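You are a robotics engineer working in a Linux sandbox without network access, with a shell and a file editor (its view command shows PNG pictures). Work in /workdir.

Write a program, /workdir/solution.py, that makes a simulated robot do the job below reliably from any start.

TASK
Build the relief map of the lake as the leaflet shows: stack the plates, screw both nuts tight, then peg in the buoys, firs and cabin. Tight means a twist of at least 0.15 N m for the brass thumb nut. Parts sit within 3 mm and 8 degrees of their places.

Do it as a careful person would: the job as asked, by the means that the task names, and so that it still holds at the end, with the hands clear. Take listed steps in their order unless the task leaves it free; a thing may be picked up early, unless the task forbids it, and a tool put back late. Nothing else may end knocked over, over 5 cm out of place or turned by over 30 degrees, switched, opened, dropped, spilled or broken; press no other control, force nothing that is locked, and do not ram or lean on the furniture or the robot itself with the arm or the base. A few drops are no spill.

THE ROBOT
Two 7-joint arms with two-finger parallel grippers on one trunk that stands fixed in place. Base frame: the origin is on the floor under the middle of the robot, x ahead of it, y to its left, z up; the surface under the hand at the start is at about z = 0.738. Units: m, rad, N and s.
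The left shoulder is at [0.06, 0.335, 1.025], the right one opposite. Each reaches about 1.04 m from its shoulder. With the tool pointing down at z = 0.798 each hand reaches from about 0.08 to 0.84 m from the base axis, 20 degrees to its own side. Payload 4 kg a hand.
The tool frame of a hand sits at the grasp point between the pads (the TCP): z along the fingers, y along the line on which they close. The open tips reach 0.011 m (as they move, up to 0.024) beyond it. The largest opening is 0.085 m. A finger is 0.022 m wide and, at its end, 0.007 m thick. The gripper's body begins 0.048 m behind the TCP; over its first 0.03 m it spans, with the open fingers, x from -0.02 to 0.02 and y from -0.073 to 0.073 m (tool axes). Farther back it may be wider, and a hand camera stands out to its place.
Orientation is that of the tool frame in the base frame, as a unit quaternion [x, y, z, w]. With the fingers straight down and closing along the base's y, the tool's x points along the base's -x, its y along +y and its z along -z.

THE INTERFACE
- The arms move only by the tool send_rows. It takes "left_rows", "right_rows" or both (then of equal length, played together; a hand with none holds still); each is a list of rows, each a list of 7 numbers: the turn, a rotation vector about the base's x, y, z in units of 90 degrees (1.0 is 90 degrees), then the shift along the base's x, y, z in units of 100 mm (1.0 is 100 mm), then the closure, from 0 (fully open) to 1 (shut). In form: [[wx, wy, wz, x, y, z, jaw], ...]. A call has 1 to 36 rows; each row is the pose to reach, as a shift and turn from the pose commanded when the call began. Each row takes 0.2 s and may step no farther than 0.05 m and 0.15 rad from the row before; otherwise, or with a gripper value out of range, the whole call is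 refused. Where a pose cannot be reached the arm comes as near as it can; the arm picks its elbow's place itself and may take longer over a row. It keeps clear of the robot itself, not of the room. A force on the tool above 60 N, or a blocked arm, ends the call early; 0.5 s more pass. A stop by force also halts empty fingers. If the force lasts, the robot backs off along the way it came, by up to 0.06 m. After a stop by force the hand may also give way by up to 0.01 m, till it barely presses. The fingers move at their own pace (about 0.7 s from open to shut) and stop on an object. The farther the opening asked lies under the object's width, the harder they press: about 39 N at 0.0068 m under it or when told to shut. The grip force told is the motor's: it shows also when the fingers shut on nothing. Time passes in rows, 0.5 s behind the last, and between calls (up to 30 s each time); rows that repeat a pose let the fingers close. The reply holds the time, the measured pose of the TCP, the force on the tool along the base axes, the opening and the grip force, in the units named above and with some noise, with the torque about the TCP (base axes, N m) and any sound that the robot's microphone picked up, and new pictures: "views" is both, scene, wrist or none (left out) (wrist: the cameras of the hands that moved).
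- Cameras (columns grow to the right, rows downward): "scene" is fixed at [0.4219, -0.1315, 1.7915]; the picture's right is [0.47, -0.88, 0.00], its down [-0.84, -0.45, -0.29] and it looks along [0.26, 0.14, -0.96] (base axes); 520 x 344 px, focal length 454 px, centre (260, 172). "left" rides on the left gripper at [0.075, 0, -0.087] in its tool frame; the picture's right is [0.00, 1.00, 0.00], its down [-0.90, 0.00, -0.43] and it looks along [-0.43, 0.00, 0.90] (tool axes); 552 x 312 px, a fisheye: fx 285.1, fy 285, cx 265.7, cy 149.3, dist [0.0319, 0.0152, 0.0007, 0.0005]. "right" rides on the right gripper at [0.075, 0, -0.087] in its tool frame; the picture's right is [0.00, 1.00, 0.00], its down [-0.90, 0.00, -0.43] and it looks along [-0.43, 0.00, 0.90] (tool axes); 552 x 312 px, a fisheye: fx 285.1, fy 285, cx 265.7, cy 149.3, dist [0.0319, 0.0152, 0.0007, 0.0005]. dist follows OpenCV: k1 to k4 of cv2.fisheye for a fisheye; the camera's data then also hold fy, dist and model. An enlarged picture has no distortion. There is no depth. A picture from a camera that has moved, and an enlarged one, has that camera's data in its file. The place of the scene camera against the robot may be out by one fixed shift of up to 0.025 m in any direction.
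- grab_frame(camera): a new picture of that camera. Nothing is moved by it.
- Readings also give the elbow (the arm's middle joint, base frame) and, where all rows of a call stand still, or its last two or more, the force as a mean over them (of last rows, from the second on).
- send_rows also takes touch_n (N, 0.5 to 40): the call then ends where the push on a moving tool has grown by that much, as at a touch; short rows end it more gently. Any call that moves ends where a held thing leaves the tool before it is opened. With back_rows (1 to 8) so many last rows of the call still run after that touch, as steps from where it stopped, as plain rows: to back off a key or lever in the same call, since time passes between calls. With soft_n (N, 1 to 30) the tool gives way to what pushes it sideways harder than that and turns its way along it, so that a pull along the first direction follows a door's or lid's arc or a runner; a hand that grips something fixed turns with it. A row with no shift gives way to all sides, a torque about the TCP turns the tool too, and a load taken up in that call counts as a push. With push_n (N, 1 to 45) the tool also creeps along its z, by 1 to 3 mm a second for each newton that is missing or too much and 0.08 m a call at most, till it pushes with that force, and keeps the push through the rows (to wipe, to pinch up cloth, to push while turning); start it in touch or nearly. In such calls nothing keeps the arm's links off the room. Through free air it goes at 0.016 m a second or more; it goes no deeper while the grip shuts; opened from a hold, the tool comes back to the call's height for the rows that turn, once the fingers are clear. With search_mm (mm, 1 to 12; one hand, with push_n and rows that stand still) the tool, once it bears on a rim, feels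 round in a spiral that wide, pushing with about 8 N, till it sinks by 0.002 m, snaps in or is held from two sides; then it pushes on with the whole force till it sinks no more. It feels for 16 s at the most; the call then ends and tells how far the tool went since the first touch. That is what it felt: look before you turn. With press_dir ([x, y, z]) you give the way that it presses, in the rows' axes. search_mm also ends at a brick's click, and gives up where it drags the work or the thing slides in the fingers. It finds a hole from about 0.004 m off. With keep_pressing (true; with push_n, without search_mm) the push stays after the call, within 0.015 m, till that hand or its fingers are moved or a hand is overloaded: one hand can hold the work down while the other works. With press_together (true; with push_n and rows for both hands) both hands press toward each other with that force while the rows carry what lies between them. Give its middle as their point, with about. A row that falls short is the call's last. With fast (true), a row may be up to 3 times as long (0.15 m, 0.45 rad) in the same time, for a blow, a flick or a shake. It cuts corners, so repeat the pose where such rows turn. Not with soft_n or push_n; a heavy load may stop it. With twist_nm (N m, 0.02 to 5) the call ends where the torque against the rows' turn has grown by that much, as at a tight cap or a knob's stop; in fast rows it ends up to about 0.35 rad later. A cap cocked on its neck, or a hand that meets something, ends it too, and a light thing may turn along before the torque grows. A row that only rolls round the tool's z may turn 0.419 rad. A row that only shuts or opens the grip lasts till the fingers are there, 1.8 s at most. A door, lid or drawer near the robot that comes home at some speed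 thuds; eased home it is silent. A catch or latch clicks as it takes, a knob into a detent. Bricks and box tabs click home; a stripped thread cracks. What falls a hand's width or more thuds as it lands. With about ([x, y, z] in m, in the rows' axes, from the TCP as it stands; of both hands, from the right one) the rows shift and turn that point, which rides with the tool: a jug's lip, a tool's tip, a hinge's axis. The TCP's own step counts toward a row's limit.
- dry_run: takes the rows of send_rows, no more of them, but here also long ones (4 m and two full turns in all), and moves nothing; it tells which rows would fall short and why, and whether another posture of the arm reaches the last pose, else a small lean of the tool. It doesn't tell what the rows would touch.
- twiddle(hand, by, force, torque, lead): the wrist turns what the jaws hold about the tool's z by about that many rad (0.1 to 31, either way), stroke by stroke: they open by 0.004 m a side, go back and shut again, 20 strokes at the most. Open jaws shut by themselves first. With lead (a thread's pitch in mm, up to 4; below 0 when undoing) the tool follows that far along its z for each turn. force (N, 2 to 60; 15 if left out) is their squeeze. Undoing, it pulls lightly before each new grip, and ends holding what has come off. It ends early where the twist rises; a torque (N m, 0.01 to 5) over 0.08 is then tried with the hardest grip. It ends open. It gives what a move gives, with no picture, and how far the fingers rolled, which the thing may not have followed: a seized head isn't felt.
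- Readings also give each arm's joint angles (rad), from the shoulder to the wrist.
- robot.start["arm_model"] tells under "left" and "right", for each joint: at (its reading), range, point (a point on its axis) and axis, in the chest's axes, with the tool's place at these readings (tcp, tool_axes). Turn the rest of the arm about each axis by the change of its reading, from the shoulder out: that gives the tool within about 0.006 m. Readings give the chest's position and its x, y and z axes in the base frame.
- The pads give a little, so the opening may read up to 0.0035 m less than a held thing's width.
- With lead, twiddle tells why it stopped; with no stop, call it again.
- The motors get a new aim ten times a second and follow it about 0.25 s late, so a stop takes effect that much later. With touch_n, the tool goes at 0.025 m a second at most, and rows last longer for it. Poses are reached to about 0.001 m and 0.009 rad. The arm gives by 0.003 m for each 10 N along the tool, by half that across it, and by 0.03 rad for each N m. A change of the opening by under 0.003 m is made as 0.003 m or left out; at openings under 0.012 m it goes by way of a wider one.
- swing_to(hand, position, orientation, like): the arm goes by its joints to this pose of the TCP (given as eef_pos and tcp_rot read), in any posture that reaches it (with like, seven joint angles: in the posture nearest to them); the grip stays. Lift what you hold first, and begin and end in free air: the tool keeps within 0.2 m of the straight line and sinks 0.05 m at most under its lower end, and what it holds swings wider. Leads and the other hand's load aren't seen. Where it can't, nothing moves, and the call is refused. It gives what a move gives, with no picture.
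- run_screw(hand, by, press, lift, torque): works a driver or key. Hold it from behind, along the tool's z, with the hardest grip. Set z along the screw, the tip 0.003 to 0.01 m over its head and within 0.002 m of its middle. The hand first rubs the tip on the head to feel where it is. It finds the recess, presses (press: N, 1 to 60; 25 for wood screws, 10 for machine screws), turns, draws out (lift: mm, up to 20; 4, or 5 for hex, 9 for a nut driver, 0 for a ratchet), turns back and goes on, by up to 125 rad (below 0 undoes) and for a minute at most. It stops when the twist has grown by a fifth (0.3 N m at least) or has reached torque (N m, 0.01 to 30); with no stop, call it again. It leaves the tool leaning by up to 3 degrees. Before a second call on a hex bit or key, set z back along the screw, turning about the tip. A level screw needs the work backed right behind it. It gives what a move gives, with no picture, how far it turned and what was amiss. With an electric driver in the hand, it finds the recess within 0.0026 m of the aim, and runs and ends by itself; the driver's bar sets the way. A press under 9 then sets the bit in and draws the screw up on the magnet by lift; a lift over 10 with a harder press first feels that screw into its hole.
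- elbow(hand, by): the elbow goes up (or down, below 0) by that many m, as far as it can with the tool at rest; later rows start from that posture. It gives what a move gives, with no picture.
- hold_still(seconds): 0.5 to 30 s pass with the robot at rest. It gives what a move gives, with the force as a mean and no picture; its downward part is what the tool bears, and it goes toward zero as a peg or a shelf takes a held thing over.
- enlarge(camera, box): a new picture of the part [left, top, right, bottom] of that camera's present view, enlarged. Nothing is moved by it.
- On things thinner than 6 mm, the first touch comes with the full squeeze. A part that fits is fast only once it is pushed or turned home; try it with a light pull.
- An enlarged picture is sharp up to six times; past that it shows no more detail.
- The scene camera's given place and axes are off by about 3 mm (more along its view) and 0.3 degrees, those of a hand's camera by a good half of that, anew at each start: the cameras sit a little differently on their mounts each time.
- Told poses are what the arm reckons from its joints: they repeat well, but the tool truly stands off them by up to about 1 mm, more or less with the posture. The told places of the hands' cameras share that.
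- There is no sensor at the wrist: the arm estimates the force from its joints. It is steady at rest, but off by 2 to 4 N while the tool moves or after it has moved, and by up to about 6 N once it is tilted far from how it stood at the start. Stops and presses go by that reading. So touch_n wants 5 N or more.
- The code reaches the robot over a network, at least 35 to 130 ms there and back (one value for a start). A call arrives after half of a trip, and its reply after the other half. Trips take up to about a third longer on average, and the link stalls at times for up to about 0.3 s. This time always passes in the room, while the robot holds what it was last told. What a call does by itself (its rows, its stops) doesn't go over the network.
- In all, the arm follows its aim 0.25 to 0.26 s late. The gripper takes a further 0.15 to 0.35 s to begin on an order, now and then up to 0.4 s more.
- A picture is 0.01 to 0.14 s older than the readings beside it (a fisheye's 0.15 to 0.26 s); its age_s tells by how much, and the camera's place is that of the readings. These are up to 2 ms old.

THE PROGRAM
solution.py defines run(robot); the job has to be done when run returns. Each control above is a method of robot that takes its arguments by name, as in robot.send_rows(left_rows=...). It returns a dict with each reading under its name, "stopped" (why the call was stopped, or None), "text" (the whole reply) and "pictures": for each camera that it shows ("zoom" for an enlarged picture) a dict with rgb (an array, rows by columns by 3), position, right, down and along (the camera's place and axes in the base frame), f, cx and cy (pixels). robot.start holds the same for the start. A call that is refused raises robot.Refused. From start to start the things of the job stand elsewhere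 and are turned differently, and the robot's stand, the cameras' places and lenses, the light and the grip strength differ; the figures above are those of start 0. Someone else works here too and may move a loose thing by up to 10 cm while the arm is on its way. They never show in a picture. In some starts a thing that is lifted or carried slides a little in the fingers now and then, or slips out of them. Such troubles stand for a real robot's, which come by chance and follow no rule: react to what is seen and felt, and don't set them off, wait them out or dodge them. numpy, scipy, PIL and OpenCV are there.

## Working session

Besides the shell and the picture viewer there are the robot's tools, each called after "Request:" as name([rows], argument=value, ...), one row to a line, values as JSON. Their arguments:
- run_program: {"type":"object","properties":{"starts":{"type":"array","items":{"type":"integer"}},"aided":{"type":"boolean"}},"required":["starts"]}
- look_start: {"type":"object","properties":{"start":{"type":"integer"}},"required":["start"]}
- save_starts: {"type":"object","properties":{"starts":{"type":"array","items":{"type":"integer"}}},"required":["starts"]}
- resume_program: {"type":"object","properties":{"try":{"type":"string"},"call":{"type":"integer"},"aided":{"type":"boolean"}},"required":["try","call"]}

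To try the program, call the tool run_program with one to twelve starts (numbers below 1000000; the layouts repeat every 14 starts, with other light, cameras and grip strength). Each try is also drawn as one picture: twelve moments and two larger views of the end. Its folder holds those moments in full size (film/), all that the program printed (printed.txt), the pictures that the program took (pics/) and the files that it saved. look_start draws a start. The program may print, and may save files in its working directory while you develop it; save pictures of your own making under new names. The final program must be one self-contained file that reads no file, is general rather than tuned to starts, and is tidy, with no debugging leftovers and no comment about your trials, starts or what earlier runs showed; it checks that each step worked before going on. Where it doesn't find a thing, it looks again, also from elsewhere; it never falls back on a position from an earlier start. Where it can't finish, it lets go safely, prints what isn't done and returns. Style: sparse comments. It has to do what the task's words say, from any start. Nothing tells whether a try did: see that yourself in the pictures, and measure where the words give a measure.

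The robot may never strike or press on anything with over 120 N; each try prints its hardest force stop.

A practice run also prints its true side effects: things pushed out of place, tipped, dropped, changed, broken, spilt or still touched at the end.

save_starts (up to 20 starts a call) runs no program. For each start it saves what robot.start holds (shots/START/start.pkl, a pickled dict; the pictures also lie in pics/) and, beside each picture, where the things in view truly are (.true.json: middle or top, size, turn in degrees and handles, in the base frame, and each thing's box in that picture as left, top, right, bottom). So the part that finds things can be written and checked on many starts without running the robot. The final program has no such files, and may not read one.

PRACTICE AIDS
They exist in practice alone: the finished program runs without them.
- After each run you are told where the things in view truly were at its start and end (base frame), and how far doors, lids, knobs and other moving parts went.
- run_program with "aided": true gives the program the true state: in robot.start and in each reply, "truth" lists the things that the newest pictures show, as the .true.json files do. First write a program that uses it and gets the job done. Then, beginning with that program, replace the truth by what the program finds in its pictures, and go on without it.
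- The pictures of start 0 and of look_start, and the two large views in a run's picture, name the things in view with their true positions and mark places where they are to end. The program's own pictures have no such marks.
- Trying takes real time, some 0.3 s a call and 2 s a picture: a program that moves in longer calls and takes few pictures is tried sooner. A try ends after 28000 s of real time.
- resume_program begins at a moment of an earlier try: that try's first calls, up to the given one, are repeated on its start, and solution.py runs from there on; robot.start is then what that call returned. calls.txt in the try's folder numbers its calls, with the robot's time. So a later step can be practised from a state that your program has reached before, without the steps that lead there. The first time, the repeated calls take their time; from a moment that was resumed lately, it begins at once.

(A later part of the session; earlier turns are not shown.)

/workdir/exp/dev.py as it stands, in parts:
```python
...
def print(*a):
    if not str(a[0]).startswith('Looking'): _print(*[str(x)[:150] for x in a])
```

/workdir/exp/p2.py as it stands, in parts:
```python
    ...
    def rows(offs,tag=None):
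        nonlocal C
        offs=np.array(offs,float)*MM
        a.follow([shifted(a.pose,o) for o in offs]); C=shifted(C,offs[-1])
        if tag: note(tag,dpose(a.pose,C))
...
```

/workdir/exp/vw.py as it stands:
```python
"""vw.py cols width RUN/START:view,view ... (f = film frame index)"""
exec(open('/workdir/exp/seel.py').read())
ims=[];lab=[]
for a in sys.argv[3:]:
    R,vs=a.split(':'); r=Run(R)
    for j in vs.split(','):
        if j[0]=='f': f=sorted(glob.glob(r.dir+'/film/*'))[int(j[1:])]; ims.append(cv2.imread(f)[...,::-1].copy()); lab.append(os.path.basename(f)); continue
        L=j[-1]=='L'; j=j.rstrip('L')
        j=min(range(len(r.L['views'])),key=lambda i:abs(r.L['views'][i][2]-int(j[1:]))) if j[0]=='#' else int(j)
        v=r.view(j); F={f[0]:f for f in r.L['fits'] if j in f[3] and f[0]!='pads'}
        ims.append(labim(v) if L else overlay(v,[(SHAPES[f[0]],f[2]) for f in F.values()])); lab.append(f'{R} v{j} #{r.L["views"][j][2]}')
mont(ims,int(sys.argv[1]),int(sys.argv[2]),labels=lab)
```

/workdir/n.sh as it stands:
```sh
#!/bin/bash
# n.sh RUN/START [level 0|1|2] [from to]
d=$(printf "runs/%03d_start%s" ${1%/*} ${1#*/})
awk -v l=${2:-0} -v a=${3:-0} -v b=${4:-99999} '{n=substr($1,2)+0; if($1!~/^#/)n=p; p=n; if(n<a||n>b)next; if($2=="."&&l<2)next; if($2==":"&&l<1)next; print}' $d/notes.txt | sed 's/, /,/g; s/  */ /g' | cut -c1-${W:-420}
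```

Request:
run_program(starts=[28,29,30,31,35,36,38,41])

```text
start 28: the program ran to its end; ended at 559 s after 288 calls; force stops 0; side effects: none; picture: runs/019_start28/film.png
truly, at the start (base frame, m): purple contour plate middle [0.766, 0.263, 0.746], turned -93.0 degrees; blue contour plate middle [0.593, -0.233, 0.746], turned -89.0 degrees; teal contour plate middle [0.529, 0.28, 0.746], turned -78.0 degrees; green contour plate middle [0.766, -0.238, 0.746], turned -91.0 degrees; red buoy peg middle [0.827, 0.2, 0.767], turned 18.0 degrees; red buoy peg middle [0.534, -0.228, 0.767], turned 159.0 degrees; yellow buoy peg middle [0.741, -0.25, 0.759], turned -12.0 degrees; yellow buoy peg middle [0.587, -0.306, 0.767], turned 55.0 degrees; white buoy peg middle [0.646, 0.104, 0.759], turned 138.0 degrees; white buoy peg middle [0.608, 0.026, 0.748], turned -106.0 degrees; little fir middle [0.57, 0.324, 0.769], turned -88.0 degrees; little fir middle [0.499, -0.107, 0.761], turned -160.0 degrees; little fir middle [0.674, -0.106, 0.761], turned -1.0 degrees; little cabin middle [0.459, -0.152, 0.755], turned 30.0 degrees; brass thumb nut middle [0.712, -0.397, 0.749], turned -166.0 degrees; brass thumb nut middle [0.642, -0.39, 0.749], turned 160.0 degrees
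truly, at the end (base frame, m): purple contour plate middle [0.323, 0.116, 0.746], turned -15.0 degrees; blue contour plate middle [0.593, -0.233, 0.746], turned -89.0 degrees; teal contour plate middle [0.529, 0.28, 0.746], turned -78.0 degrees; green contour plate middle [0.766, -0.238, 0.746], turned -91.0 degrees; red buoy peg middle [0.545, -0.056, 0.766], turned -14.0 degrees; red buoy peg middle [0.534, -0.228, 0.767], turned 159.0 degrees; yellow buoy peg middle [0.741, -0.25, 0.759], turned -12.0 degrees; yellow buoy peg middle [0.587, -0.306, 0.767], turned 55.0 degrees; white buoy peg middle [0.646, 0.104, 0.759], turned 138.0 degrees; white buoy peg middle [0.608, 0.026, 0.748], turned -106.0 degrees; little fir middle [0.57, 0.324, 0.769], turned -88.0 degrees; little fir middle [0.499, -0.107, 0.761], turned -160.0 degrees; little fir middle [0.674, -0.106, 0.761], turned -1.0 degrees; little cabin middle [0.459, -0.152, 0.755], turned 30.0 degrees; brass thumb nut middle [0.712, -0.397, 0.749], turned -166.0 degrees; brass thumb nut middle [0.642, -0.39, 0.749], turned 160.0 degrees
Not done: stacking the purple plate, stacking the blue plate, stacking the teal plate, stacking the green plate, tightening a nut, tightening a nut, p

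start 29: the program ran to its end; ended at 5219 s after 3659 calls; force stops 0; side effects: none; picture: runs/019_start29/film.png
truly, at the start (base frame, m): purple contour plate middle [0.773, 0.362, 0.737], turned -94.0 degrees; blue contour plate middle [0.455, -0.16, 0.737], turned 17.0 degrees; teal contour plate middle [0.536, 0.373, 0.737], turned -102.0 degrees; green contour plate middle [0.766, -0.132, 0.737], turned -79.0 degrees; red buoy peg middle [0.827, 0.122, 0.75], turned -87.0 degrees; red buoy peg middle [0.537, 0.364, 0.739], turned -177.0 degrees; yellow buoy peg middle [0.631, 0.316, 0.739], turned -95.0 degrees; yellow buoy peg middle [0.831, -0.205, 0.758], turned -88.0 degrees; white buoy peg middle [0.573, 0.243, 0.739], turned 161.0 degrees; white buoy peg middle [0.581, 0.303, 0.758], turned -172.0 degrees; little fir middle [0.623, 0.109, 0.752], turned -56.0 degrees; little fir middle [0.621, -0.097, 0.752], turned -121.0 degrees; little fir middle [0.633, -0.034, 0.752], turned 80.0 degrees; little cabin middle [0.516, -0.143, 0.755], turned -106.0 degrees; brass thumb nut middle [0.674, -0.325, 0.74], turned -103.0 degrees; brass thumb nut middle [0.617, -0.295, 0.74], turned -115.0 degrees
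truly, at the end (base frame, m): purple contour plate middle [0.717, 0.111, 0.751], turned -103.0 degrees; blue contour plate middle [0.716, 0.111, 0.759], turned -103.0 degrees; teal contour plate middle [0.716, 0.111, 0.767], turned -103.0 degrees; green contour plate middle [0.716, 0.111, 0.775], turned -103.0 degrees; red buoy peg middle [0.719, 0.15, 0.773], turned -147.0 degrees; red buoy peg middle [0.742, 0.07, 0.781], turned 5.0 degrees; yellow buoy peg middle [0.763, 0.137, 0.781], turned -147.0 degrees; white buoy peg middle [0.679, 0.063, 0.781], turned -122.0 degrees; white buoy peg middle [0.724, 0.123, 0.768], turned -136.0 degrees; little fir middle [0.713, 0.203, 0.791], turned -54.0 degrees; little fir middle [0.792, 0.183, 0.791], turned -90.0 degrees; little fir middle [0.762, 0.045, 0.791], turned 128.0 degrees; little cabin middle [0.643, 0.043, 0.786], turned -104.0 degrees; brass thumb nut middle [0.751, 0.016, 0.786], turned 72.0 degrees; brass thumb nut middle [0.682, 0.206, 0.786], turned 59.0 degrees
The map is built.

start 30: the program ran to its end; ended at 9454 s after 7286 calls; force stops 0; side effects: none; picture: runs/019_start30/film.png
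truly, at the start (base frame, m): purple contour plate middle [0.765, 0.38, 0.734], turned -93.0 degrees; blue contour plate middle [0.558, -0.143, 0.734], turned -62.0 degrees; teal contour plate middle [0.456, 0.39, 0.734], turned -112.0 degrees; green contour plate middle [0.762, -0.125, 0.734], turned -92.0 degrees; red buoy peg middle [0.708, 0.457, 0.756], turned 108.0 degrees; red buoy peg middle [0.616, -0.222, 0.756], turned 72.0 degrees; yellow buoy peg middle [0.77, -0.048, 0.756], turned 60.0 degrees; yellow buoy peg middle [0.624, 0.058, 0.748], turned 148.0 degrees; white buoy peg middle [0.668, 0.261, 0.748], turned -52.0 degrees; white buoy peg middle [0.935, 0.406, 0.748], turned -50.0 degrees; little fir middle [0.672, -0.147, 0.738], turned -55.0 degrees; little fir middle [0.515, 0.033, 0.756], turned -50.0 degrees; little fir middle [0.614, 0.387, 0.75], turned -126.0 degrees; little cabin middle [0.709, 0.343, 0.752], turned -6.0 degrees; brass thumb nut middle [0.668, -0.303, 0.737], turned -89.0 degrees; brass thumb nut middle [0.453, -0.309, 0.737], turned 44.0 degrees
truly, at the end (base frame, m): purple contour plate middle [0.728, 0.11, 0.748], turned -91.0 degrees; blue contour plate middle [0.727, 0.11, 0.756], turned -91.0 degrees; teal contour plate middle [0.728, 0.11, 0.764], turned -91.0 degrees; green contour plate middle [0.728, 0.11, 0.772], turned -91.0 degrees; red buoy peg middle [0.447, 0.191, 0.737], turned 67.0 degrees; red buoy peg middle [0.649, 0.011, 0.736], turned -13.0 degrees; yellow buoy peg middle [0.563, 0.113, 0.754], turned 87.0 degrees; yellow buoy peg middle [0.624, 0.058, 0.748], turned 148.0 degrees; white buoy peg middle [0.769, 0.218, 0.737], turned -92.0 degrees; white buoy peg middle [0.935, 0.406, 0.748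], turned -50.0 degrees; little fir middle [0.672, -0.147, 0.738], turned -54.0 degrees; little fir middle [0.514, 0.032, 0.756], turned -50.0 degrees; little fir middle [0.595, 0.465, 0.737], turned 33.0 degrees; little cabin middle [0.654, 0.427, 0.741], turned -51.0 degrees; brass thumb nut middle [0.668, -0.303, 0.737], turned -89.0 degrees; brass thumb nut middle [0.673, 0.195, 0.783], turned -121.0 degrees
Not done: tightening a nut, tightening a nut, pegging a white buoy into the purple plate, pegging a red buoy into the blue plate, pegging a yellow buo

start 31: the program ran to its end; ended at 323 s after 187 calls; force stops 0; side effects: none; picture: runs/019_start31/film.png
truly, at the start (base frame, m): purple contour plate middle [0.803, 0.321, 0.741], turned -110.0 degrees; blue contour plate middle [0.529, -0.215, 0.741], turned -90.0 degrees; teal contour plate middle [0.612, 0.286, 0.741], turned -93.0 degrees; green contour plate middle [0.739, -0.197, 0.741], turned -96.0 degrees; red buoy peg middle [0.46, -0.202, 0.762], turned -173.0 degrees; red buoy peg middle [0.628, -0.133, 0.754], turned -177.0 degrees; yellow buoy peg middle [0.607, 0.267, 0.754], turned 115.0 degrees; yellow buoy peg middle [0.747, 0.316, 0.762], turned 170.0 degrees; white buoy peg middle [0.707, -0.1, 0.762], turned 83.0 degrees; white buoy peg middle [0.712, 0.273, 0.762], turned 126.0 degrees; little fir middle [0.44, 0.207, 0.756], turned 7.0 degrees; little fir middle [0.488, 0.091, 0.756], turned 61.0 degrees; little fir middle [0.475, 0.138, 0.756], turned -10.0 degrees; little cabin middle [0.445, -0.045, 0.75], turned 41.0 degrees; brass thumb nut middle [0.69, -0.385, 0.744], turned 129.0 degrees; brass thumb nut middle [0.57, -0.35, 0.744], turned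 92.0 degrees
truly, at the end (base frame, m): purple contour plate middle [0.868, 0.371, 0.741], turned -109.0 degrees; blue contour plate middle [0.529, -0.215, 0.741], turned -90.0 degrees; teal contour plate middle [0.612, 0.286, 0.741], turned -93.0 degrees; green contour plate middle [0.739, -0.197, 0.741], turned -96.0 degrees; red buoy peg middle [0.46, -0.202, 0.762], turned -173.0 degrees; red buoy peg middle [0.628, -0.133, 0.754], turned -177.0 degrees; yellow buoy peg middle [0.607, 0.267, 0.754], turned 115.0 degrees; yellow buoy peg middle [0.601, -0.037, 0.761], turned 137.0 degrees; white buoy peg middle [0.707, -0.1, 0.762], turned 83.0 degrees; white buoy peg middle [0.561, 0.007, 0.761], turned 92.0 degrees; little fir middle [0.44, 0.207, 0.756], turned 7.0 degrees; little fir middle [0.488, 0.091, 0.756], turned 61.0 degrees; little fir middle [0.475, 0.138, 0.756], turned -10.0 degrees; little cabin middle [0.445, -0.045, 0.75], turned 41.0 degrees; brass thumb nut middle [0.69, -0.385, 0.744], turned 129.0 degrees; brass thumb nut middle [0.57, -0.35, 0.744], turned 92.0 degrees
Not done: stacking the purple plate, stacking the blue plate, stacking the teal plate, stacking the green plate, tightening a nut, tightening a nut, p

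start 35: the program ran to its end; ended at 2833 s after 1592 calls; force stops 0; side effects: none; picture: runs/019_start35/film.png
truly, at the start (base frame, m): purple contour plate middle [0.763, 0.337, 0.754], turned -87.0 degrees; blue contour plate middle [0.569, -0.178, 0.754], turned -88.0 degrees; teal contour plate middle [0.597, 0.315, 0.754], turned -86.0 degrees; green contour plate middle [0.76, -0.185, 0.754], turned -87.0 degrees; red buoy peg middle [0.607, -0.159, 0.775], turned 41.0 degrees; red buoy peg middle [0.597, 0.3, 0.767], turned -143.0 degrees; yellow buoy peg middle [0.504, 0.166, 0.767], turned -7.0 degrees; yellow buoy peg middle [0.655, -0.053, 0.767], turned 89.0 degrees; white buoy peg middle [0.662, 0.084, 0.767], turned 34.0 degrees; white buoy peg middle [0.547, -0.119, 0.775], turned -15.0 degrees; little fir middle [0.821, 0.278, 0.777], turned -11.0 degrees; little fir middle [0.452, -0.133, 0.769], turned -1.0 degrees; little fir middle [0.419, 0.041, 0.769], turned -46.0 degrees; little cabin middle [0.509, 0.124, 0.763], turned -163.0 degrees; brass thumb nut middle [0.882, -0.229, 0.757], turned 104.0 degrees; brass thumb nut middle [0.62, -0.316, 0.757], turned -17.0 degrees
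truly, at the end (base frame, m): purple contour plate middle [0.795, 0.101, 0.768], turned -115.0 degrees; blue contour plate middle [0.795, 0.1, 0.776], turned -115.0 degrees; teal contour plate middle [0.795, 0.1, 0.784], turned -115.0 degrees; green contour plate middle [0.795, 0.1, 0.792], turned -115.0 degrees; red buoy peg middle [0.806, 0.137, 0.79], turned 50.0 degrees; red buoy peg middle [0.812, 0.054, 0.798], turned 163.0 degrees; yellow buoy peg middle [0.846, 0.115, 0.798], turned -17.0 degrees; yellow buoy peg middle [0.766, 0.053, 0.79], turned 108.0 degrees; white buoy peg middle [0.809, 0.111, 0.782], turned 34.0 degrees; little fir middle [0.51, 0.0, 0.769], turned 14.0 degrees; little fir middle [0.452, -0.133, 0.769], turned -1.0 degrees; little fir middle [0.827, 0.026, 0.808], turned -52.0 degrees; little cabin middle [0.509, 0.124, 0.763], turned -163.0 degrees; brass thumb nut middle [0.781, 0.201, 0.803], turned -132.0 degrees; brass thumb nut middle [0.809, 0.0, 0.803], turned 70.0 degrees
Not done: pegging a fir into the green plate, pegging a fir into the green plate, pegging a cabin into the green plate

start 36: the program ran to its end; ended at 4389 s after 2452 calls; force stops 0; side effects: none; picture: runs/019_start36/film.png
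truly, at the start (base frame, m): purple contour plate middle [0.761, 0.3, 0.751], turned -95.0 degrees; blue contour plate middle [0.558, -0.206, 0.751], turned 81.0 degrees; teal contour plate middle [0.499, 0.336, 0.751], turned -151.0 degrees; green contour plate middle [0.743, -0.207, 0.751], turned -88.0 degrees; red buoy peg middle [0.812, 0.284, 0.772], turned -107.0 degrees; red buoy peg middle [0.69, 0.175, 0.764], turned 9.0 degrees; yellow buoy peg middle [0.822, 0.227, 0.772], turned -146.0 degrees; yellow buoy peg middle [0.584, 0.189, 0.764], turned 55.0 degrees; white buoy peg middle [0.756, -0.207, 0.764], turned 125.0 degrees; white buoy peg middle [0.469, 0.195, 0.764], turned -18.0 degrees; little fir middle [0.594, -0.077, 0.766], turned -17.0 degrees; little fir middle [0.598, -0.19, 0.774], turned 120.0 degrees; little fir middle [0.666, 0.284, 0.766], turned -104.0 degrees; little cabin middle [0.398, -0.04, 0.76], turned 92.0 degrees; brass thumb nut middle [0.612, -0.344, 0.754], turned -110.0 degrees; brass thumb nut middle [0.686, -0.404, 0.754], turned -119.0 degrees
truly, at the end (base frame, m): purple contour plate middle [0.722, 0.03, 0.765], turned -93.0 degrees; blue contour plate middle [0.722, 0.031, 0.773], turned -93.0 degrees; teal contour plate middle [0.721, 0.031, 0.781], turned -93.0 degrees; green contour plate middle [0.721, 0.031, 0.789], turned -93.0 degrees; red buoy peg middle [0.718, 0.069, 0.787], turned -175.0 degrees; red buoy peg middle [0.754, -0.005, 0.795], turned 22.0 degrees; yellow buoy peg middle [0.714, -0.023, 0.787], turned -163.0 degrees; yellow buoy peg middle [0.763, 0.065, 0.795], turned 65.0 degrees; white buoy peg middle [0.732, 0.045, 0.779], turned 122.0 degrees; white buoy peg middle [0.461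, 0.012, 0.753], turned -40.0 degrees; little fir middle [0.702, 0.122, 0.805], turned 25.0 degrees; little fir middle [0.779, -0.025, 0.805], turned 127.0 degrees; little fir middle [0.783, 0.116, 0.805], turned -121.0 degrees; little cabin middle [0.662, -0.048, 0.799], turned 87.0 degrees; brass thumb nut middle [0.773, -0.057, 0.8], turned 18.0 degrees; brass thumb nut middle [0.671, 0.118, 0.8], turned 64.0 degrees
Not done: pegging a white buoy into the teal plate

start 38: the program ran to its end; ended at 550 s after 288 calls; force stops 0; side effects: none; picture: runs/019_start38/film.png
truly, at the start (base frame, m): purple contour plate middle [0.786, 0.292, 0.753], turned -88.0 degrees; blue contour plate middle [0.572, -0.25, 0.753], turned -93.0 degrees; teal contour plate middle [0.585, 0.283, 0.753], turned -116.0 degrees; green contour plate middle [0.787, -0.286, 0.753], turned -175.0 degrees; red buoy peg middle [0.795, 0.377, 0.774], turned -16.0 degrees; red buoy peg middle [0.851, 0.047, 0.766], turned 127.0 degrees; yellow buoy peg middle [0.685, 0.256, 0.766], turned -35.0 degrees; yellow buoy peg middle [0.616, 0.259, 0.774], turned 60.0 degrees; white buoy peg middle [0.65, -0.057, 0.766], turned -148.0 degrees; white buoy peg middle [0.46, 0.245, 0.766], turned -169.0 degrees; little fir middle [0.67, 0.303, 0.776], turned 90.0 degrees; little fir middle [0.604, -0.345, 0.776], turned 180.0 degrees; little fir middle [0.464, 0.101, 0.768], turned 156.0 degrees; little cabin middle [0.661, -0.192, 0.76], turned 170.0 degrees; brass thumb nut middle [0.689, -0.453, 0.756], turned 113.0 degrees; brass thumb nut middle [0.555, -0.396, 0.756], turned -102.0 degrees
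truly, at the end (base frame, m): purple contour plate middle [0.421, 0.0, 0.753], turned -1.0 degrees; blue contour plate middle [0.572, -0.25, 0.753], turned -93.0 degrees; teal contour plate middle [0.585, 0.283, 0.753], turned -116.0 degrees; green contour plate middle [0.787, -0.286, 0.753], turned -175.0 degrees; red buoy peg middle [0.603, -0.005, 0.773], turned -47.0 degrees; red buoy peg middle [0.851, 0.047, 0.766], turned 127.0 degrees; yellow buoy peg middle [0.685, 0.256, 0.766], turned -35.0 degrees; yellow buoy peg middle [0.616, 0.259, 0.774], turned 60.0 degrees; white buoy peg middle [0.65, -0.057, 0.766], turned -148.0 degrees; white buoy peg middle [0.46, 0.245, 0.766], turned -169.0 degrees; little fir middle [0.67, 0.303, 0.776], turned 90.0 degrees; little fir middle [0.604, -0.345, 0.776], turned 180.0 degrees; little fir middle [0.464, 0.101, 0.768], turned 156.0 degrees; little cabin middle [0.661, -0.192, 0.76], turned 170.0 degrees; brass thumb nut middle [0.689, -0.453, 0.756], turned 113.0 degrees; brass thumb nut middle [0.555, -0.396, 0.756], turned -102.0 degrees
Not done: stacking the purple plate, stacking the blue plate, stacking the teal plate, stacking the green plate, tightening a nut, tightening a nut, p

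start 41: the program ran to its end; ended at 1632 s after 861 calls; force stops 0; side effects: relief white4 is still touched; picture: runs/019_start41/film.png
truly, at the start (base frame, m): purple contour plate middle [0.767, 0.299, 0.753], turned -85.0 degrees; blue contour plate middle [0.462, -0.214, 0.753], turned -52.0 degrees; teal contour plate middle [0.44, 0.287, 0.753], turned 63.0 degrees; green contour plate middle [0.786, -0.246, 0.753], turned -79.0 degrees; red buoy peg middle [0.408, 0.312, 0.774], turned 145.0 degrees; red buoy peg middle [0.601, -0.154, 0.766], turned -119.0 degrees; yellow buoy peg middle [0.852, -0.04, 0.766], turned 141.0 degrees; yellow buoy peg middle [0.656, 0.177, 0.766], turned -112.0 degrees; white buoy peg middle [0.632, -0.225, 0.766], turned -24.0 degrees; white buoy peg middle [0.698, -0.104, 0.766], turned -89.0 degrees; little fir middle [0.454, 0.345, 0.776], turned 113.0 degrees; little fir middle [0.668, -0.168, 0.768], turned -61.0 degrees; little fir middle [0.511, 0.277, 0.776], turned 138.0 degrees; little cabin middle [0.382, 0.227, 0.771], turned -133.0 degrees; brass thumb nut middle [0.675, -0.453, 0.756], turned -68.0 degrees; brass thumb nut middle [0.663, -0.326, 0.756], turned 172.0 degrees
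truly, at the end (base frame, m): purple contour plate middle [0.726, 0.035, 0.767], turned -89.0 degrees; blue contour plate middle [0.725, 0.035, 0.775], turned -89.0 degrees; teal contour plate middle [0.726, 0.035, 0.783], turned -89.0 degrees; green contour plate middle [0.726, 0.035, 0.791], turned -89.0 degrees; red buoy peg middle [0.719, 0.073, 0.789], turned 100.0 degrees; red buoy peg middle [0.601, -0.154, 0.766], turned -119.0 degrees; yellow buoy peg middle [0.72, -0.02, 0.789], turned -72.0 degrees; white buoy peg middle [0.492, -0.008, 0.83], turned -1.0 degrees; white buoy peg middle [0.735, 0.05, 0.781], turned -87.0 degrees; little fir middle [0.583, 0.032, 0.775], turned 86.0 degrees; little fir middle [0.668, -0.168, 0.768], turned -61.0 degrees; little fir middle [0.538, 0.115, 0.775], turned 110.0 degrees; little cabin middle [0.691, 0.36, 0.763], turned -90.0 degrees; brass thumb nut middle [0.669, 0.118, 0.802], turned 74.0 degrees; brass thumb nut middle [0.783, -0.049, 0.802], turned -77.0 degrees; peg board middle [0.562, 0.032, 0.756], turned -88.0 degrees
Not done: pegging a white buoy into the teal plate, pegging a red buoy into the teal plate, pegging a yellow buoy into the teal plate, pegging a fir i
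```

```bash
cd /workdir; sort -k2 -n tmp/mem.log | tail -1; cat > t.sh <<'EOF'
#!/bin/bash
# t.sh RUN : troubles of each start, in short
for d in $(printf "runs/%03d_start*" $1); do echo "== ${d##*_}: $(awk '$2~/^(STACK|SCREW|PEG)$/{s=tolower($2) $3 $4} $2~/^(TROUBLE|CRASH|SOUND)$/{n=$1;$1="";if($2=="TROUBLE")$2=""; if(s!=o)printf "[%s] ",s; o=s; printf "%s%s; ",n,($0==l?"\"":substr($0,1,110)); l=$0}' $d/notes.txt | sed 's/ the / /g; s/  */ /g')"; done
EOF
chmod +x t.sh; ./t.sh 19
```

```text
03:01:11 1738 2.48
== start28: [stackpurple] #62 base board is not where it was; #105"; #148"; #191"; #234"; #266 purple board is not where it was; 
== start29: [screw(85,55)] #2439 nut is not tight; #3112 fingers missed nut; 
== start30: [stackblue] #127 left hand did not arrive: stopped in row 8 (left hand): held thing left tool; commanded pose; [stackteal] #187 left hand did not arrive: stopped in row 9 (left hand): held thing left tool; commanded pose; [screw(-85,-55)] #1529 nut is not tight; #3066"; #4693"; #6230"; #6529"; #7224"; 
== start31: [stackpurple] #75 left hand did not arrive: out of reach; #77"; #99 there is no way to grip purple plate; #121"; #143"; #165"; 
== start35: [stackgreen] #183 green board is not where it was; [screw(85,55)] #950 left hand did not arrive: out of reach; #952"; [peg(fir,green,(53,60))] #1250 fir has slipped; [peg(fir,green,(-88,57))] #1324"; #1371"; #1419"; #1467"; #1515"; #1563"; 
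== start36: [stackteal] #216 teal plate has slipped; [peg(white,teal,(54.0000,-26.5000))] #1720 there is no way to grip white buoy; #1902"; #2155 white part is not where it was; #2264 there is no way to grip white buoy; #2422 white buoy has slipped; #2424 right hand did not arrive: out of reach; 
== start38: [stackpurple] #62 base board is not where it was; #94 purple board is not where it was; #131 base board is not where it was; #174"; #217"; #260"; 
== start41: [peg(white,teal,(54.0000,-26.5000))] #836 right hand did not arrive: out of reach; #837 swing_to was refused: it found no way there; nothing moved; #839 right hand did not arrive: out of reach; #840 swing_to was refused: it found no way there; nothing moved; #842 right hand did not arrive: out of reach; #843 swing_to was refused: it found no way there; nothing moved; #845 right hand did not arrive: out of reach; #846 swing_to was refused: it found no way there; nothing moved; #848 right hand did not arrive: out of reach; #849 swing_to was refused: it found no way there; nothing moved; #851 right hand did not arrive: out of reach; #852 swing_to was refused: it found no way there; nothing moved; #854 right hand did not arrive: out of reach; #855 swing_to was refused: it found no way there; nothing moved; #857 right hand did not arrive: out of reach; #858 swing_to was refused: it found no way there; nothing moved; #860 right hand did not arrive: out of reach; #861 swing_to was refused: it found no way there; nothing moved; 
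```

```bash
cd /workdir && W=200 ./n.sh 19/28 1 45 64; W=200 ./n.sh 19/38 1 58 63;  W=200 ./n.sh 19/38 1 90 94 | grep -v world; python3 exp/vw.py 4 330 19/28:#58,#58L,#60,#60L 19/38:#58,#58L,#60,#60L
```

```text
#45 : fit 22 fit_near_hand red [25] q1.00 d[0.0,-0.0,-0.0] r[-0.1,-0.0,0.0]
#47 : state 2
#47 plan purple@[765,262,743] () = [left c1.9 g0.1 w52 h-93 l5 -> base [695,8] h-89 l5] 0s
#51 : fit 23 fit_board purple [26,27] q1.00 d[1.3,0.9,-0.2] r[0.0,-0.3,0.0]
#51 TAKE purple@[766,263,743] [left c1.9 g0.1 w52 h-93 l5 -> base [695,8] h-89 l5]
#55 : fit 24 fit_near_hand purple [28] q1.00 d[0.2,-0.2,-0.2] r[0.1,0.0,0.0]
#62 : fit 25 fit_near_hand purple [31] q0.97 d[-0.9,-0.3,-0.8] r[-0.4,-0.2,-0.4]
#62 : fit 26 fit_board base [29,30] q0.00 d[0.0,0.0,0.0] r[0.0,0.0,0.0]
#62 TROUBLE the base board is not where it was
#62 : at run:1787 stack:1651 put:1618 bring:1566 refine_board:706 Trouble('the base board is not where it was')
#62 RECOVER
#62 : fit 25 fit_near_hand purple [31] q0.88 d[-0.5,0.1,-0.5] r[0.1,-0.4,-0.3]
#62 : fit 26 fit_board base [29,30] q0.00 d[0.0,0.0,0.0] r[0.0,0.0,0.0]
#62 TROUBLE the base board is not where it was
#62 : at run:1787 stack:1651 put:1618 bring:1566 refine_board:706 Trouble('the base board is not where it was')
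#62 RECOVER
#90 : fit 27 fit_board purple [32,33,34,35,36,37,38,39,40,41,42,43] q0.85 d[1.5,-0.5,-1.2] r[-0.2,-0.2,0.4]
#90 : fit 28 fit_board blue [32,33,34,35,36,37,38,39,40,41,42,43] q0.97 d[0.2,0.0,-0.5] r[0.1,-0.3,0.0]
#90 : fit 29 fit_board teal [32,33,34,35,36,37,38,39,40,41,42,43] q0.96 d[0.3,0.1,0.1] r[0.2,0.4,-0.1]
#90 : fit 30 fit_board green [32,33,34,35,36,37,38,39,40,41,42,43] q1.00 d[0.2,0.3,0.2] r[0.2,0.1,0.1]
#90 : fit 31 fit_board base [32,33,34,35,36,37,38,39,40,41,42,43] q0.51 d[-0.1,0.3,0.1] r[-0.0,-0.0,-0.3]
#90 : fit 32 search_board base [33,35,38,40] q0.40 d[1.1,-2.0,-0.3] r[-0.0,0.0,-1.5]
#90 : fit 33 search_board base [33,35,38,40] q0.51 d[-0.2,0.4,-0.7] r[-0.0,-0.0,-1.4]
#90 : fit 34 fit_board rack [32,33,34,35,36,37,38,39,40,41,42,43] q0.86 d[0.4,-0.2,-0.8] r[0.1,0.2,0.4]
#90 : fit 35 fit_board leaflet [32,33,34,35,36,37,38,39,40,41,42,43] q0.56 d[-0.5,-0.4,2.3] r[-0.2,0.3,0.0]
#90 : fit 36 search_board leaflet [35,40] q0.51 d[-1.6,0.5,0.0] r[0.0,0.0,0.7]
#90 survey = () 6s
#90 : state 4
#90 STACK purple
#90 plan purple@[422,0,748] () = [left c1.8 g0.1 w52 h-1 l5 -> base [704,24] h-91 l5] 0s
#94 : fit 37 fit_board purple [44,45] q0.22 d[0.0,0.1,1.5] r[-0.2,-0.0,0.5]
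#94 TROUBLE the purple board is not where it was
#94 : at run:1787 stack:1650 fetch:1545 inspect:1440 refine_board:706 Trouble('the purple board is not where it was')
#94 RECOVER
```

View /workdir/tmp/m.png

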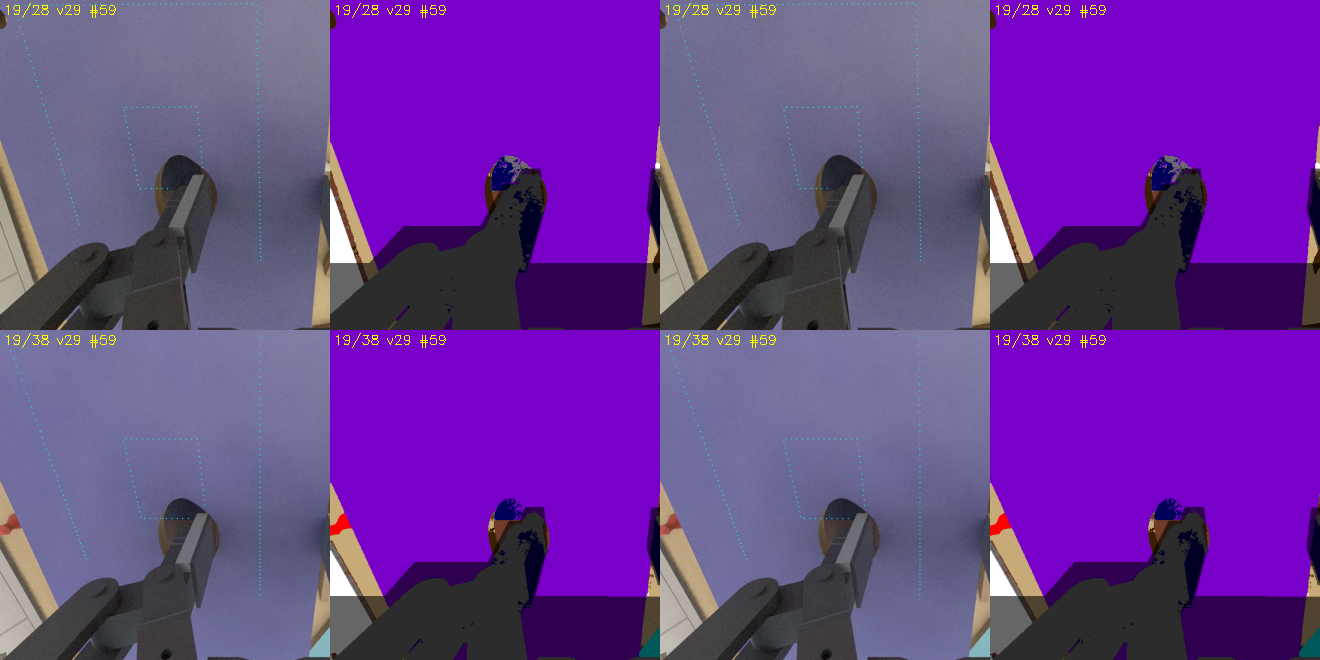

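```bash
cd /workdir && for a in "35 1238 1250" "35 1316 1324" "36 208 216" "35 180 183"; do set -- $a; W=160 ./n.sh 19/$1 1 $2 $3 | grep -v -e RECOVER -e ": at"; done; python3 exp/vw.py 4 330 19/38:#94,#94L 19/35:#1250,#1250L,#1324,#1324L 19/36:#216,#216L
```

```text
#1238 : fit 171 fit_near_hand fir [207] q1.00 d[0.2,0.1,-0.0] r[-0.0,0.0,-0.0]
#1245 : fit 172 fit_near_hand fir [210] q1.00 d[-0.3,0.1,0.1] r[0.1,-0.7,-0.0]
#1245 : fit 173 fit_board green [208,209] q0.97 d[0.4,-0.1,-0.4] r[-0.0,0.0,-0.0]
#1248 : fit 174 fit_near_hand fir [211] q0.79 d[0.0,0.0,0.0] r[0.0,-0.2,-0.0]
#1249 press 0.0012 10 = -0.0005 0s
#1250 : fit 175 fit_near_hand fir [212] q0.35 d[-0.7,0.3,0.1] r[-0.0,0.4,0.0]
#1250 TROUBLE the fir has slipped
#1319 : fit 189 fit_near_hand fir [240] q1.00 d[0.0,0.1,-0.0] r[-0.0,-0.1,0.0]
#1319 : fit 190 fit_board green [238,239] q0.88 d[-0.3,0.4,-1.6] r[0.0,0.0,-0.1]
#1322 : fit 191 fit_near_hand fir [241] q0.97 d[0.0,0.0,-0.0] r[-0.0,-0.1,0.0]
#1323 press 0.0012 10 = 0.0011 0s
#1324 : fit 192 fit_near_hand fir [242] q0.20 d[1.3,0.3,-0.0] r[-0.0,-0.1,-0.0]
#1324 TROUBLE the fir has slipped
#208 : fit 75 fit_near_hand teal [88] q0.94 d[0.0,-0.0,-0.0] r[-0.0,-0.0,0.0]
#210 : fit 76 fit_near_hand teal [89] q0.93 d[0.0,0.0,-0.0] r[0.0,-0.0,-0.0]
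#211 press 0.0012 10 = 0.0050 0s
#213 press 0.0012 8 = 0.0058 0s
#215 press 0.0012 8 = 0.0035 0s
#216 : fit 77 fit_near_hand teal [90] q0.33 d[0.1,1.7,0.7] r[0.5,1.7,1.3]
#216 TROUBLE the teal plate has slipped
#183 : fit 61 fit_board green [75,76] q0.50 d[0.0,-0.0,-0.2] r[0.1,-0.2,0.0]
#183 TROUBLE the green board is not where it was
```

View /workdir/tmp/m.png

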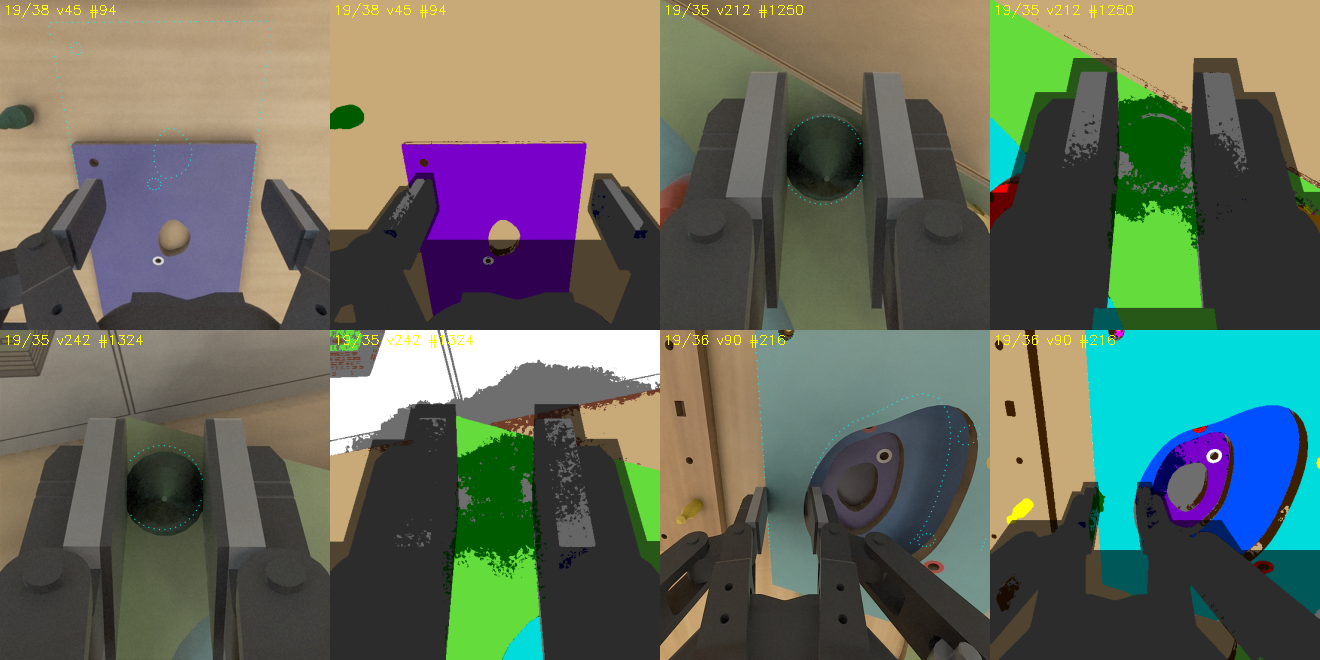

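```bash
cd /workdir && for s in 29 30 35 36 41; do echo "$s: $(./n.sh 19/$s 0 | awk '$2=="TAKE"{split($3,a,"@"); k=a[1]; printf " |%s",k} $2=="press"{printf " %.1f",$6*1000}')"; done; ./n.sh 19/36 2 205 216 | cut -c1-140 | grep -v TEXT
```

```text
29:  |purple -0.4 0.1 |cabin 1.0 |blue -0.4 -0.1 |white 0.1 |teal -0.1 0.4 |yellow 0.1 |green 0.2 0.3 |nut 0.4 |nut -0.4 |nut -0.6 |white 3.8 0.2 |red 5.0 4.7 5.6 -0.1 |yellow -0.1 |white -0.2 |white 0.3 |red 0.4 |red 3.3 3.2 4.1 0.1 |yellow 0.3 |yellow -0.1 |fir 4.2 0.0 |fir 5.7 -0.1 |fir 0.5 |cabin 3.3 3.0 2.9 0.1
30:  |cabin -0.4 |red 0.1 |purple 0.1 0.5 |red 0.4 |blue |blue 0.1 0.1 |teal |teal 0.6 0.1 0.5 |yellow 0.3 |green 1.1 |green -0.0 0.1 |nut -0.7
35:  |fir -0.3 |purple 0.0 0.9 |white 0.3 |red 4.4 -0.2 |blue -0.0 -0.2 |teal -0.2 0.2 |green 1.5 |green 0.2 0.0 |nut 0.6 |nut 0.1 |white -0.4 |red 0.4 |yellow 0.7 |white -0.2 |red -0.1 |yellow -0.3 |fir -0.5 0.5 |fir 0.4 |fir 1.1 0.8 |fir 0.0 1.3 |fir 0.1 0.9 |fir 0.7 1.0 |fir 0.3 1.1 |fir -0.0 0.4
36:  |red 0.4 |yellow -0.5 |purple -0.1 1.1 |fir 0.3 |blue -0.2 0.4 |teal 0.4 0.6 0.5 3.8 -0.1 1.6 0.7 9.4 9.4 5.0 5.8 3.5 12.8 |teal 0.6 |teal -0.2 0.4 |green -0.2 -0.5 |nut -0.3 |nut -0.1 |white 0.4 |red 5.1 0.2 |yellow -0.1 |white -0.0 |red 0.0 |yellow 4.2 4.8 4.9 -0.5 |fir 0.2 |fir 0.1 |fir 0.2 |cabin -0.3 |white 4.7 -0.0 |white 0.0 |white -0.2 |white 0.3 |white 4.9 -0.6 |white 0.2 |white 1.0 |white 5.2 -0.1 |white 0.1 |white 0.5 |white 5.7 6.2 6.2 6.3 5.4 5.7 0.6
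41:  |purple -0.4 1.3 |blue 0.5 0.7 |cabin 0.4 |red -0.2 |fir 0.6 |fir 0.6 |teal -0.2 0.4 |green -0.4 0.3 |nut -0.1 |nut 0.2 |white 3.5 3.4 5.0 -0.3 |red 4.5 4.6 5.5 0.3 |yellow 1.5 1.6 2.5 0.1 |white
#205 . l rows18 {'touch_n': 10} t 405.8 [667.8,30.5,825.2] F [0.3,1.8,-0.1] T [-0.45,0.09,-0.03] w 27.6 22.4 stopped in row 14 (left hand): 
#205 press 0.0012 10 = 0.0094 0s
#206 : fit 74 fit_near_hand teal [87] q0.93 d[0.0,0.1,1.6] r[0.6,-1.3,0.0]
#207 . l rows7 t 408.1 [667.6,29.9,831.9] F [0.3,1.0,-1.8] T [-0.25,0.17,0.01] w 27.6 22.8 
#208 : fit 75 fit_near_hand teal [88] q0.94 d[0.0,-0.0,-0.0] r[-0.0,-0.0,0.0]
#209 . l rows8 {'touch_n': 12} t 410.6 [668.1,25.0,831.5] F [0.5,-0.3,0.4] T [-0.12,0.16,0.0] w 27.6 22.5 
#210 : fit 76 fit_near_hand teal [89] q0.93 d[0.0,0.0,-0.0] r[0.0,-0.0,-0.0]
#211 . l rows18 {'touch_n': 10} t 415.1 [668.2,24.2,820.8] F [-3.9,2.2,6.7] T [0.13,0.14,0.13] w 28.0 22.7 
#211 press 0.0012 10 = 0.0050 0s
#212 . l rows36 {'touch_n': 14} t 422.9 [668.9,23.3,819.6] F [-0.4,-0.7,4.3] T [0.11,0.04,-0.05] w 28.4 23.0 
#213 . l rows8 {'touch_n': 8} t 425.2 [668.9,23.2,816.6] F [-3.2,0.0,7.6] T [0.21,-0.03,0.07] w 28.4 22.4 
#213 press 0.0012 8 = 0.0058 0s
#214 . l rows36 {'touch_n': 14} t 433.0 [668.1,24.7,815.4] F [-1.0,1.3,-0.2] T [-0.25,0.02,-0.06] w 28.4 22.8 
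#215 . l rows8 {'touch_n': 8} t 435.2 [668.2,24.0,814.3] F [1.0,2.5,5.6] T [-0.28,0.44,0.19] w 28.4 22.3 
#215 press 0.0012 8 = 0.0035 0s
#216 : fit 77 fit_near_hand teal [90] q0.33 d[0.1,1.7,0.7] r[0.5,1.7,1.3]
#216 TROUBLE the teal plate has slipped
#216 : at run:1787 stack:1651 put:1620 enter:1585 check_hold:1537 Trouble('the teal plate has slipped')
#216 RECOVER
```

```bash
cd /workdir && cat > exp/tz.py <<'EOF'
"""tz.py RUN/START [from to]: nut strokes (s = free stroke, S = stopped) and proofs (shut - open twist)"""
import sys,re,glob,numpy as np
a=sys.argv[1].split('/'); lo,hi=map(int,sys.argv[2:4]) if len(sys.argv)>2 else (0,1e9)
out=[];run=[];op=None
for l in open('/workdir/runs/%03d_start%s/notes.txt'%(int(a[0]),a[1])):
    if not l.startswith('#') or not lo<=int(l.split()[0][1:])<=hi: continue
    if 'SCREW' in l or 'TROUBLE' in l: out.append('\n'+l.strip()[:50])
    m=re.search(r'\. (.) rows(\d+) (.*) t .* T \[(.*)\] w (\S+) (\S+) (.*)',l)
    if not m: continue
    tz=float(m[4].split(',')[2]); w=float(m[5])
    if m[2]=='1':
        run.append(tz)
        if len(run)==6:
            if w>24: op=np.mean(run)
            else: out.append(f'{100*(np.mean(run)-op):.0f}')
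            run=[]
    elif 'twist' in m[3]: out.append((f'S' if m[7] else 's')); g=m[6]
print(' '.join(out).replace('s ','s'),'grip',g)
EOF
for s in 29 35 36 41; do python3 exp/tz.py 19/$s | grep -A0 SCREW | cut -c1-700; python3 exp/tz.py 19/$s | tail -1 | grep -o "grip [0-9.]*$"; done;  python3 exp/tz.py 19/30 0 1529 | cut -c1-700
```

```text
#194 SCREW (-85,-55) sssssssssssS -2 sS 3 sS 11 S 3 S -12 S -1 S -0 S 9 S 17 -8 S 18 4 S 3 S 6 S 24 6 2 S 15 10 3 S 6 S 19 -3 S 8 S 13 6 S 11 S -2 S 7 S 4 S 1 S 6 S -8 S 17 -3 S 13 8 sS -14 S 2 S 8 S -2 S 15 10 16 12 10 
#1259 SCREW (85,55) sS -5 S 1 S 2 ssS 3 S -5 S 5 S -4 S -6 S 11 ssS -3 sS 8 ssS -3 S -7 S -10 S 5 sS 5 S 10 sS -7 S 8 S 10 sS 23 10 1 S 20 -0 sS 9 S -14 S -1 S 12 S 11 sS 5 sS -3 S -2 S -2 sS 9 S -8 S 10 S 13 2 S 18 -1 S 10 S 8 sS 4 S 8 S 9 S 7 S -1 S -7 S 6 
--
#2461 SCREW (85,55) S 8 S 1 S -5 S 21 2 S 7 S 19 -7 S 5 S 8 S 3 S 16 7 S -3 S -4 S 10 sS 16 -5 S 17 7 S -5 S 4 S -2 S -1 sS -12 S 3 S -1 S 13 3 S -5 
--
#3135 SCREW (85,55) sS 27 13 25 13 13 grip 24.0
grip 24.0
#251 SCREW (-85,-55) ssssS 12 ssssssssS 24 20 13 7 S 9 S 17 23 36 10 23 
#549 SCREW (85,55) sS 0 sssS -6 sssssssssS 14 ssssssS -4 sS 12 sS 15 sS 10 S 19 12 S 8 S 20 6 S 8 s
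--
#974 SCREW (85,55) S 24 18 10 19 30 
grip 35.4
#318 SCREW (-85,-55) ssssS -1 sS 6 S -7 S -2 S -2 S -10 S -4 ssS 4 S 6 S 19 11 11 5 29 
#673 SCREW (85,55) sssS -0 sS -1 S 2 sS 5 S -5 S 7 S -1 S -5 S 6 S 1 ssS 10 ssS -3 S -0 S 11 S 8 S 0 S 17 26 16 12 16 
grip 23.2
#217 SCREW (-85,-55) ssssssssS 3 ssS 4 ssS 19 18 16 15 18 
#438 SCREW (85,55) sssS 0 S -1 S -8 ssssssssssssS 34 34 35 21 29 
grip 37.8

#127 TROUBLE the left hand did not arrive: stopped 
#187 TROUBLE the left hand did not arrive: stopped 
#349 SCREW (-85,-55) ssssS 6 ssssssS 6 sssS 1 S 9 S 11 sS 14 S 14 S -0 S 15 S 9 S 13 S 15 S 13 S 8 S 1 sS 12 S 18 15 5 S 14 S 4 S -5 S 9 S 0 S -6 S -4 S 15 S -7 S 6 S 16 9 S 14 S 8 S 13 S 7 S 24 -1 sS 4 S 11 S 23 2 S 7 S 11 S 3 S 5 S -13 S 12 S 13 S -2 S 9 
#1529 TROUBLE the nut isnot tight grip 32.7
```

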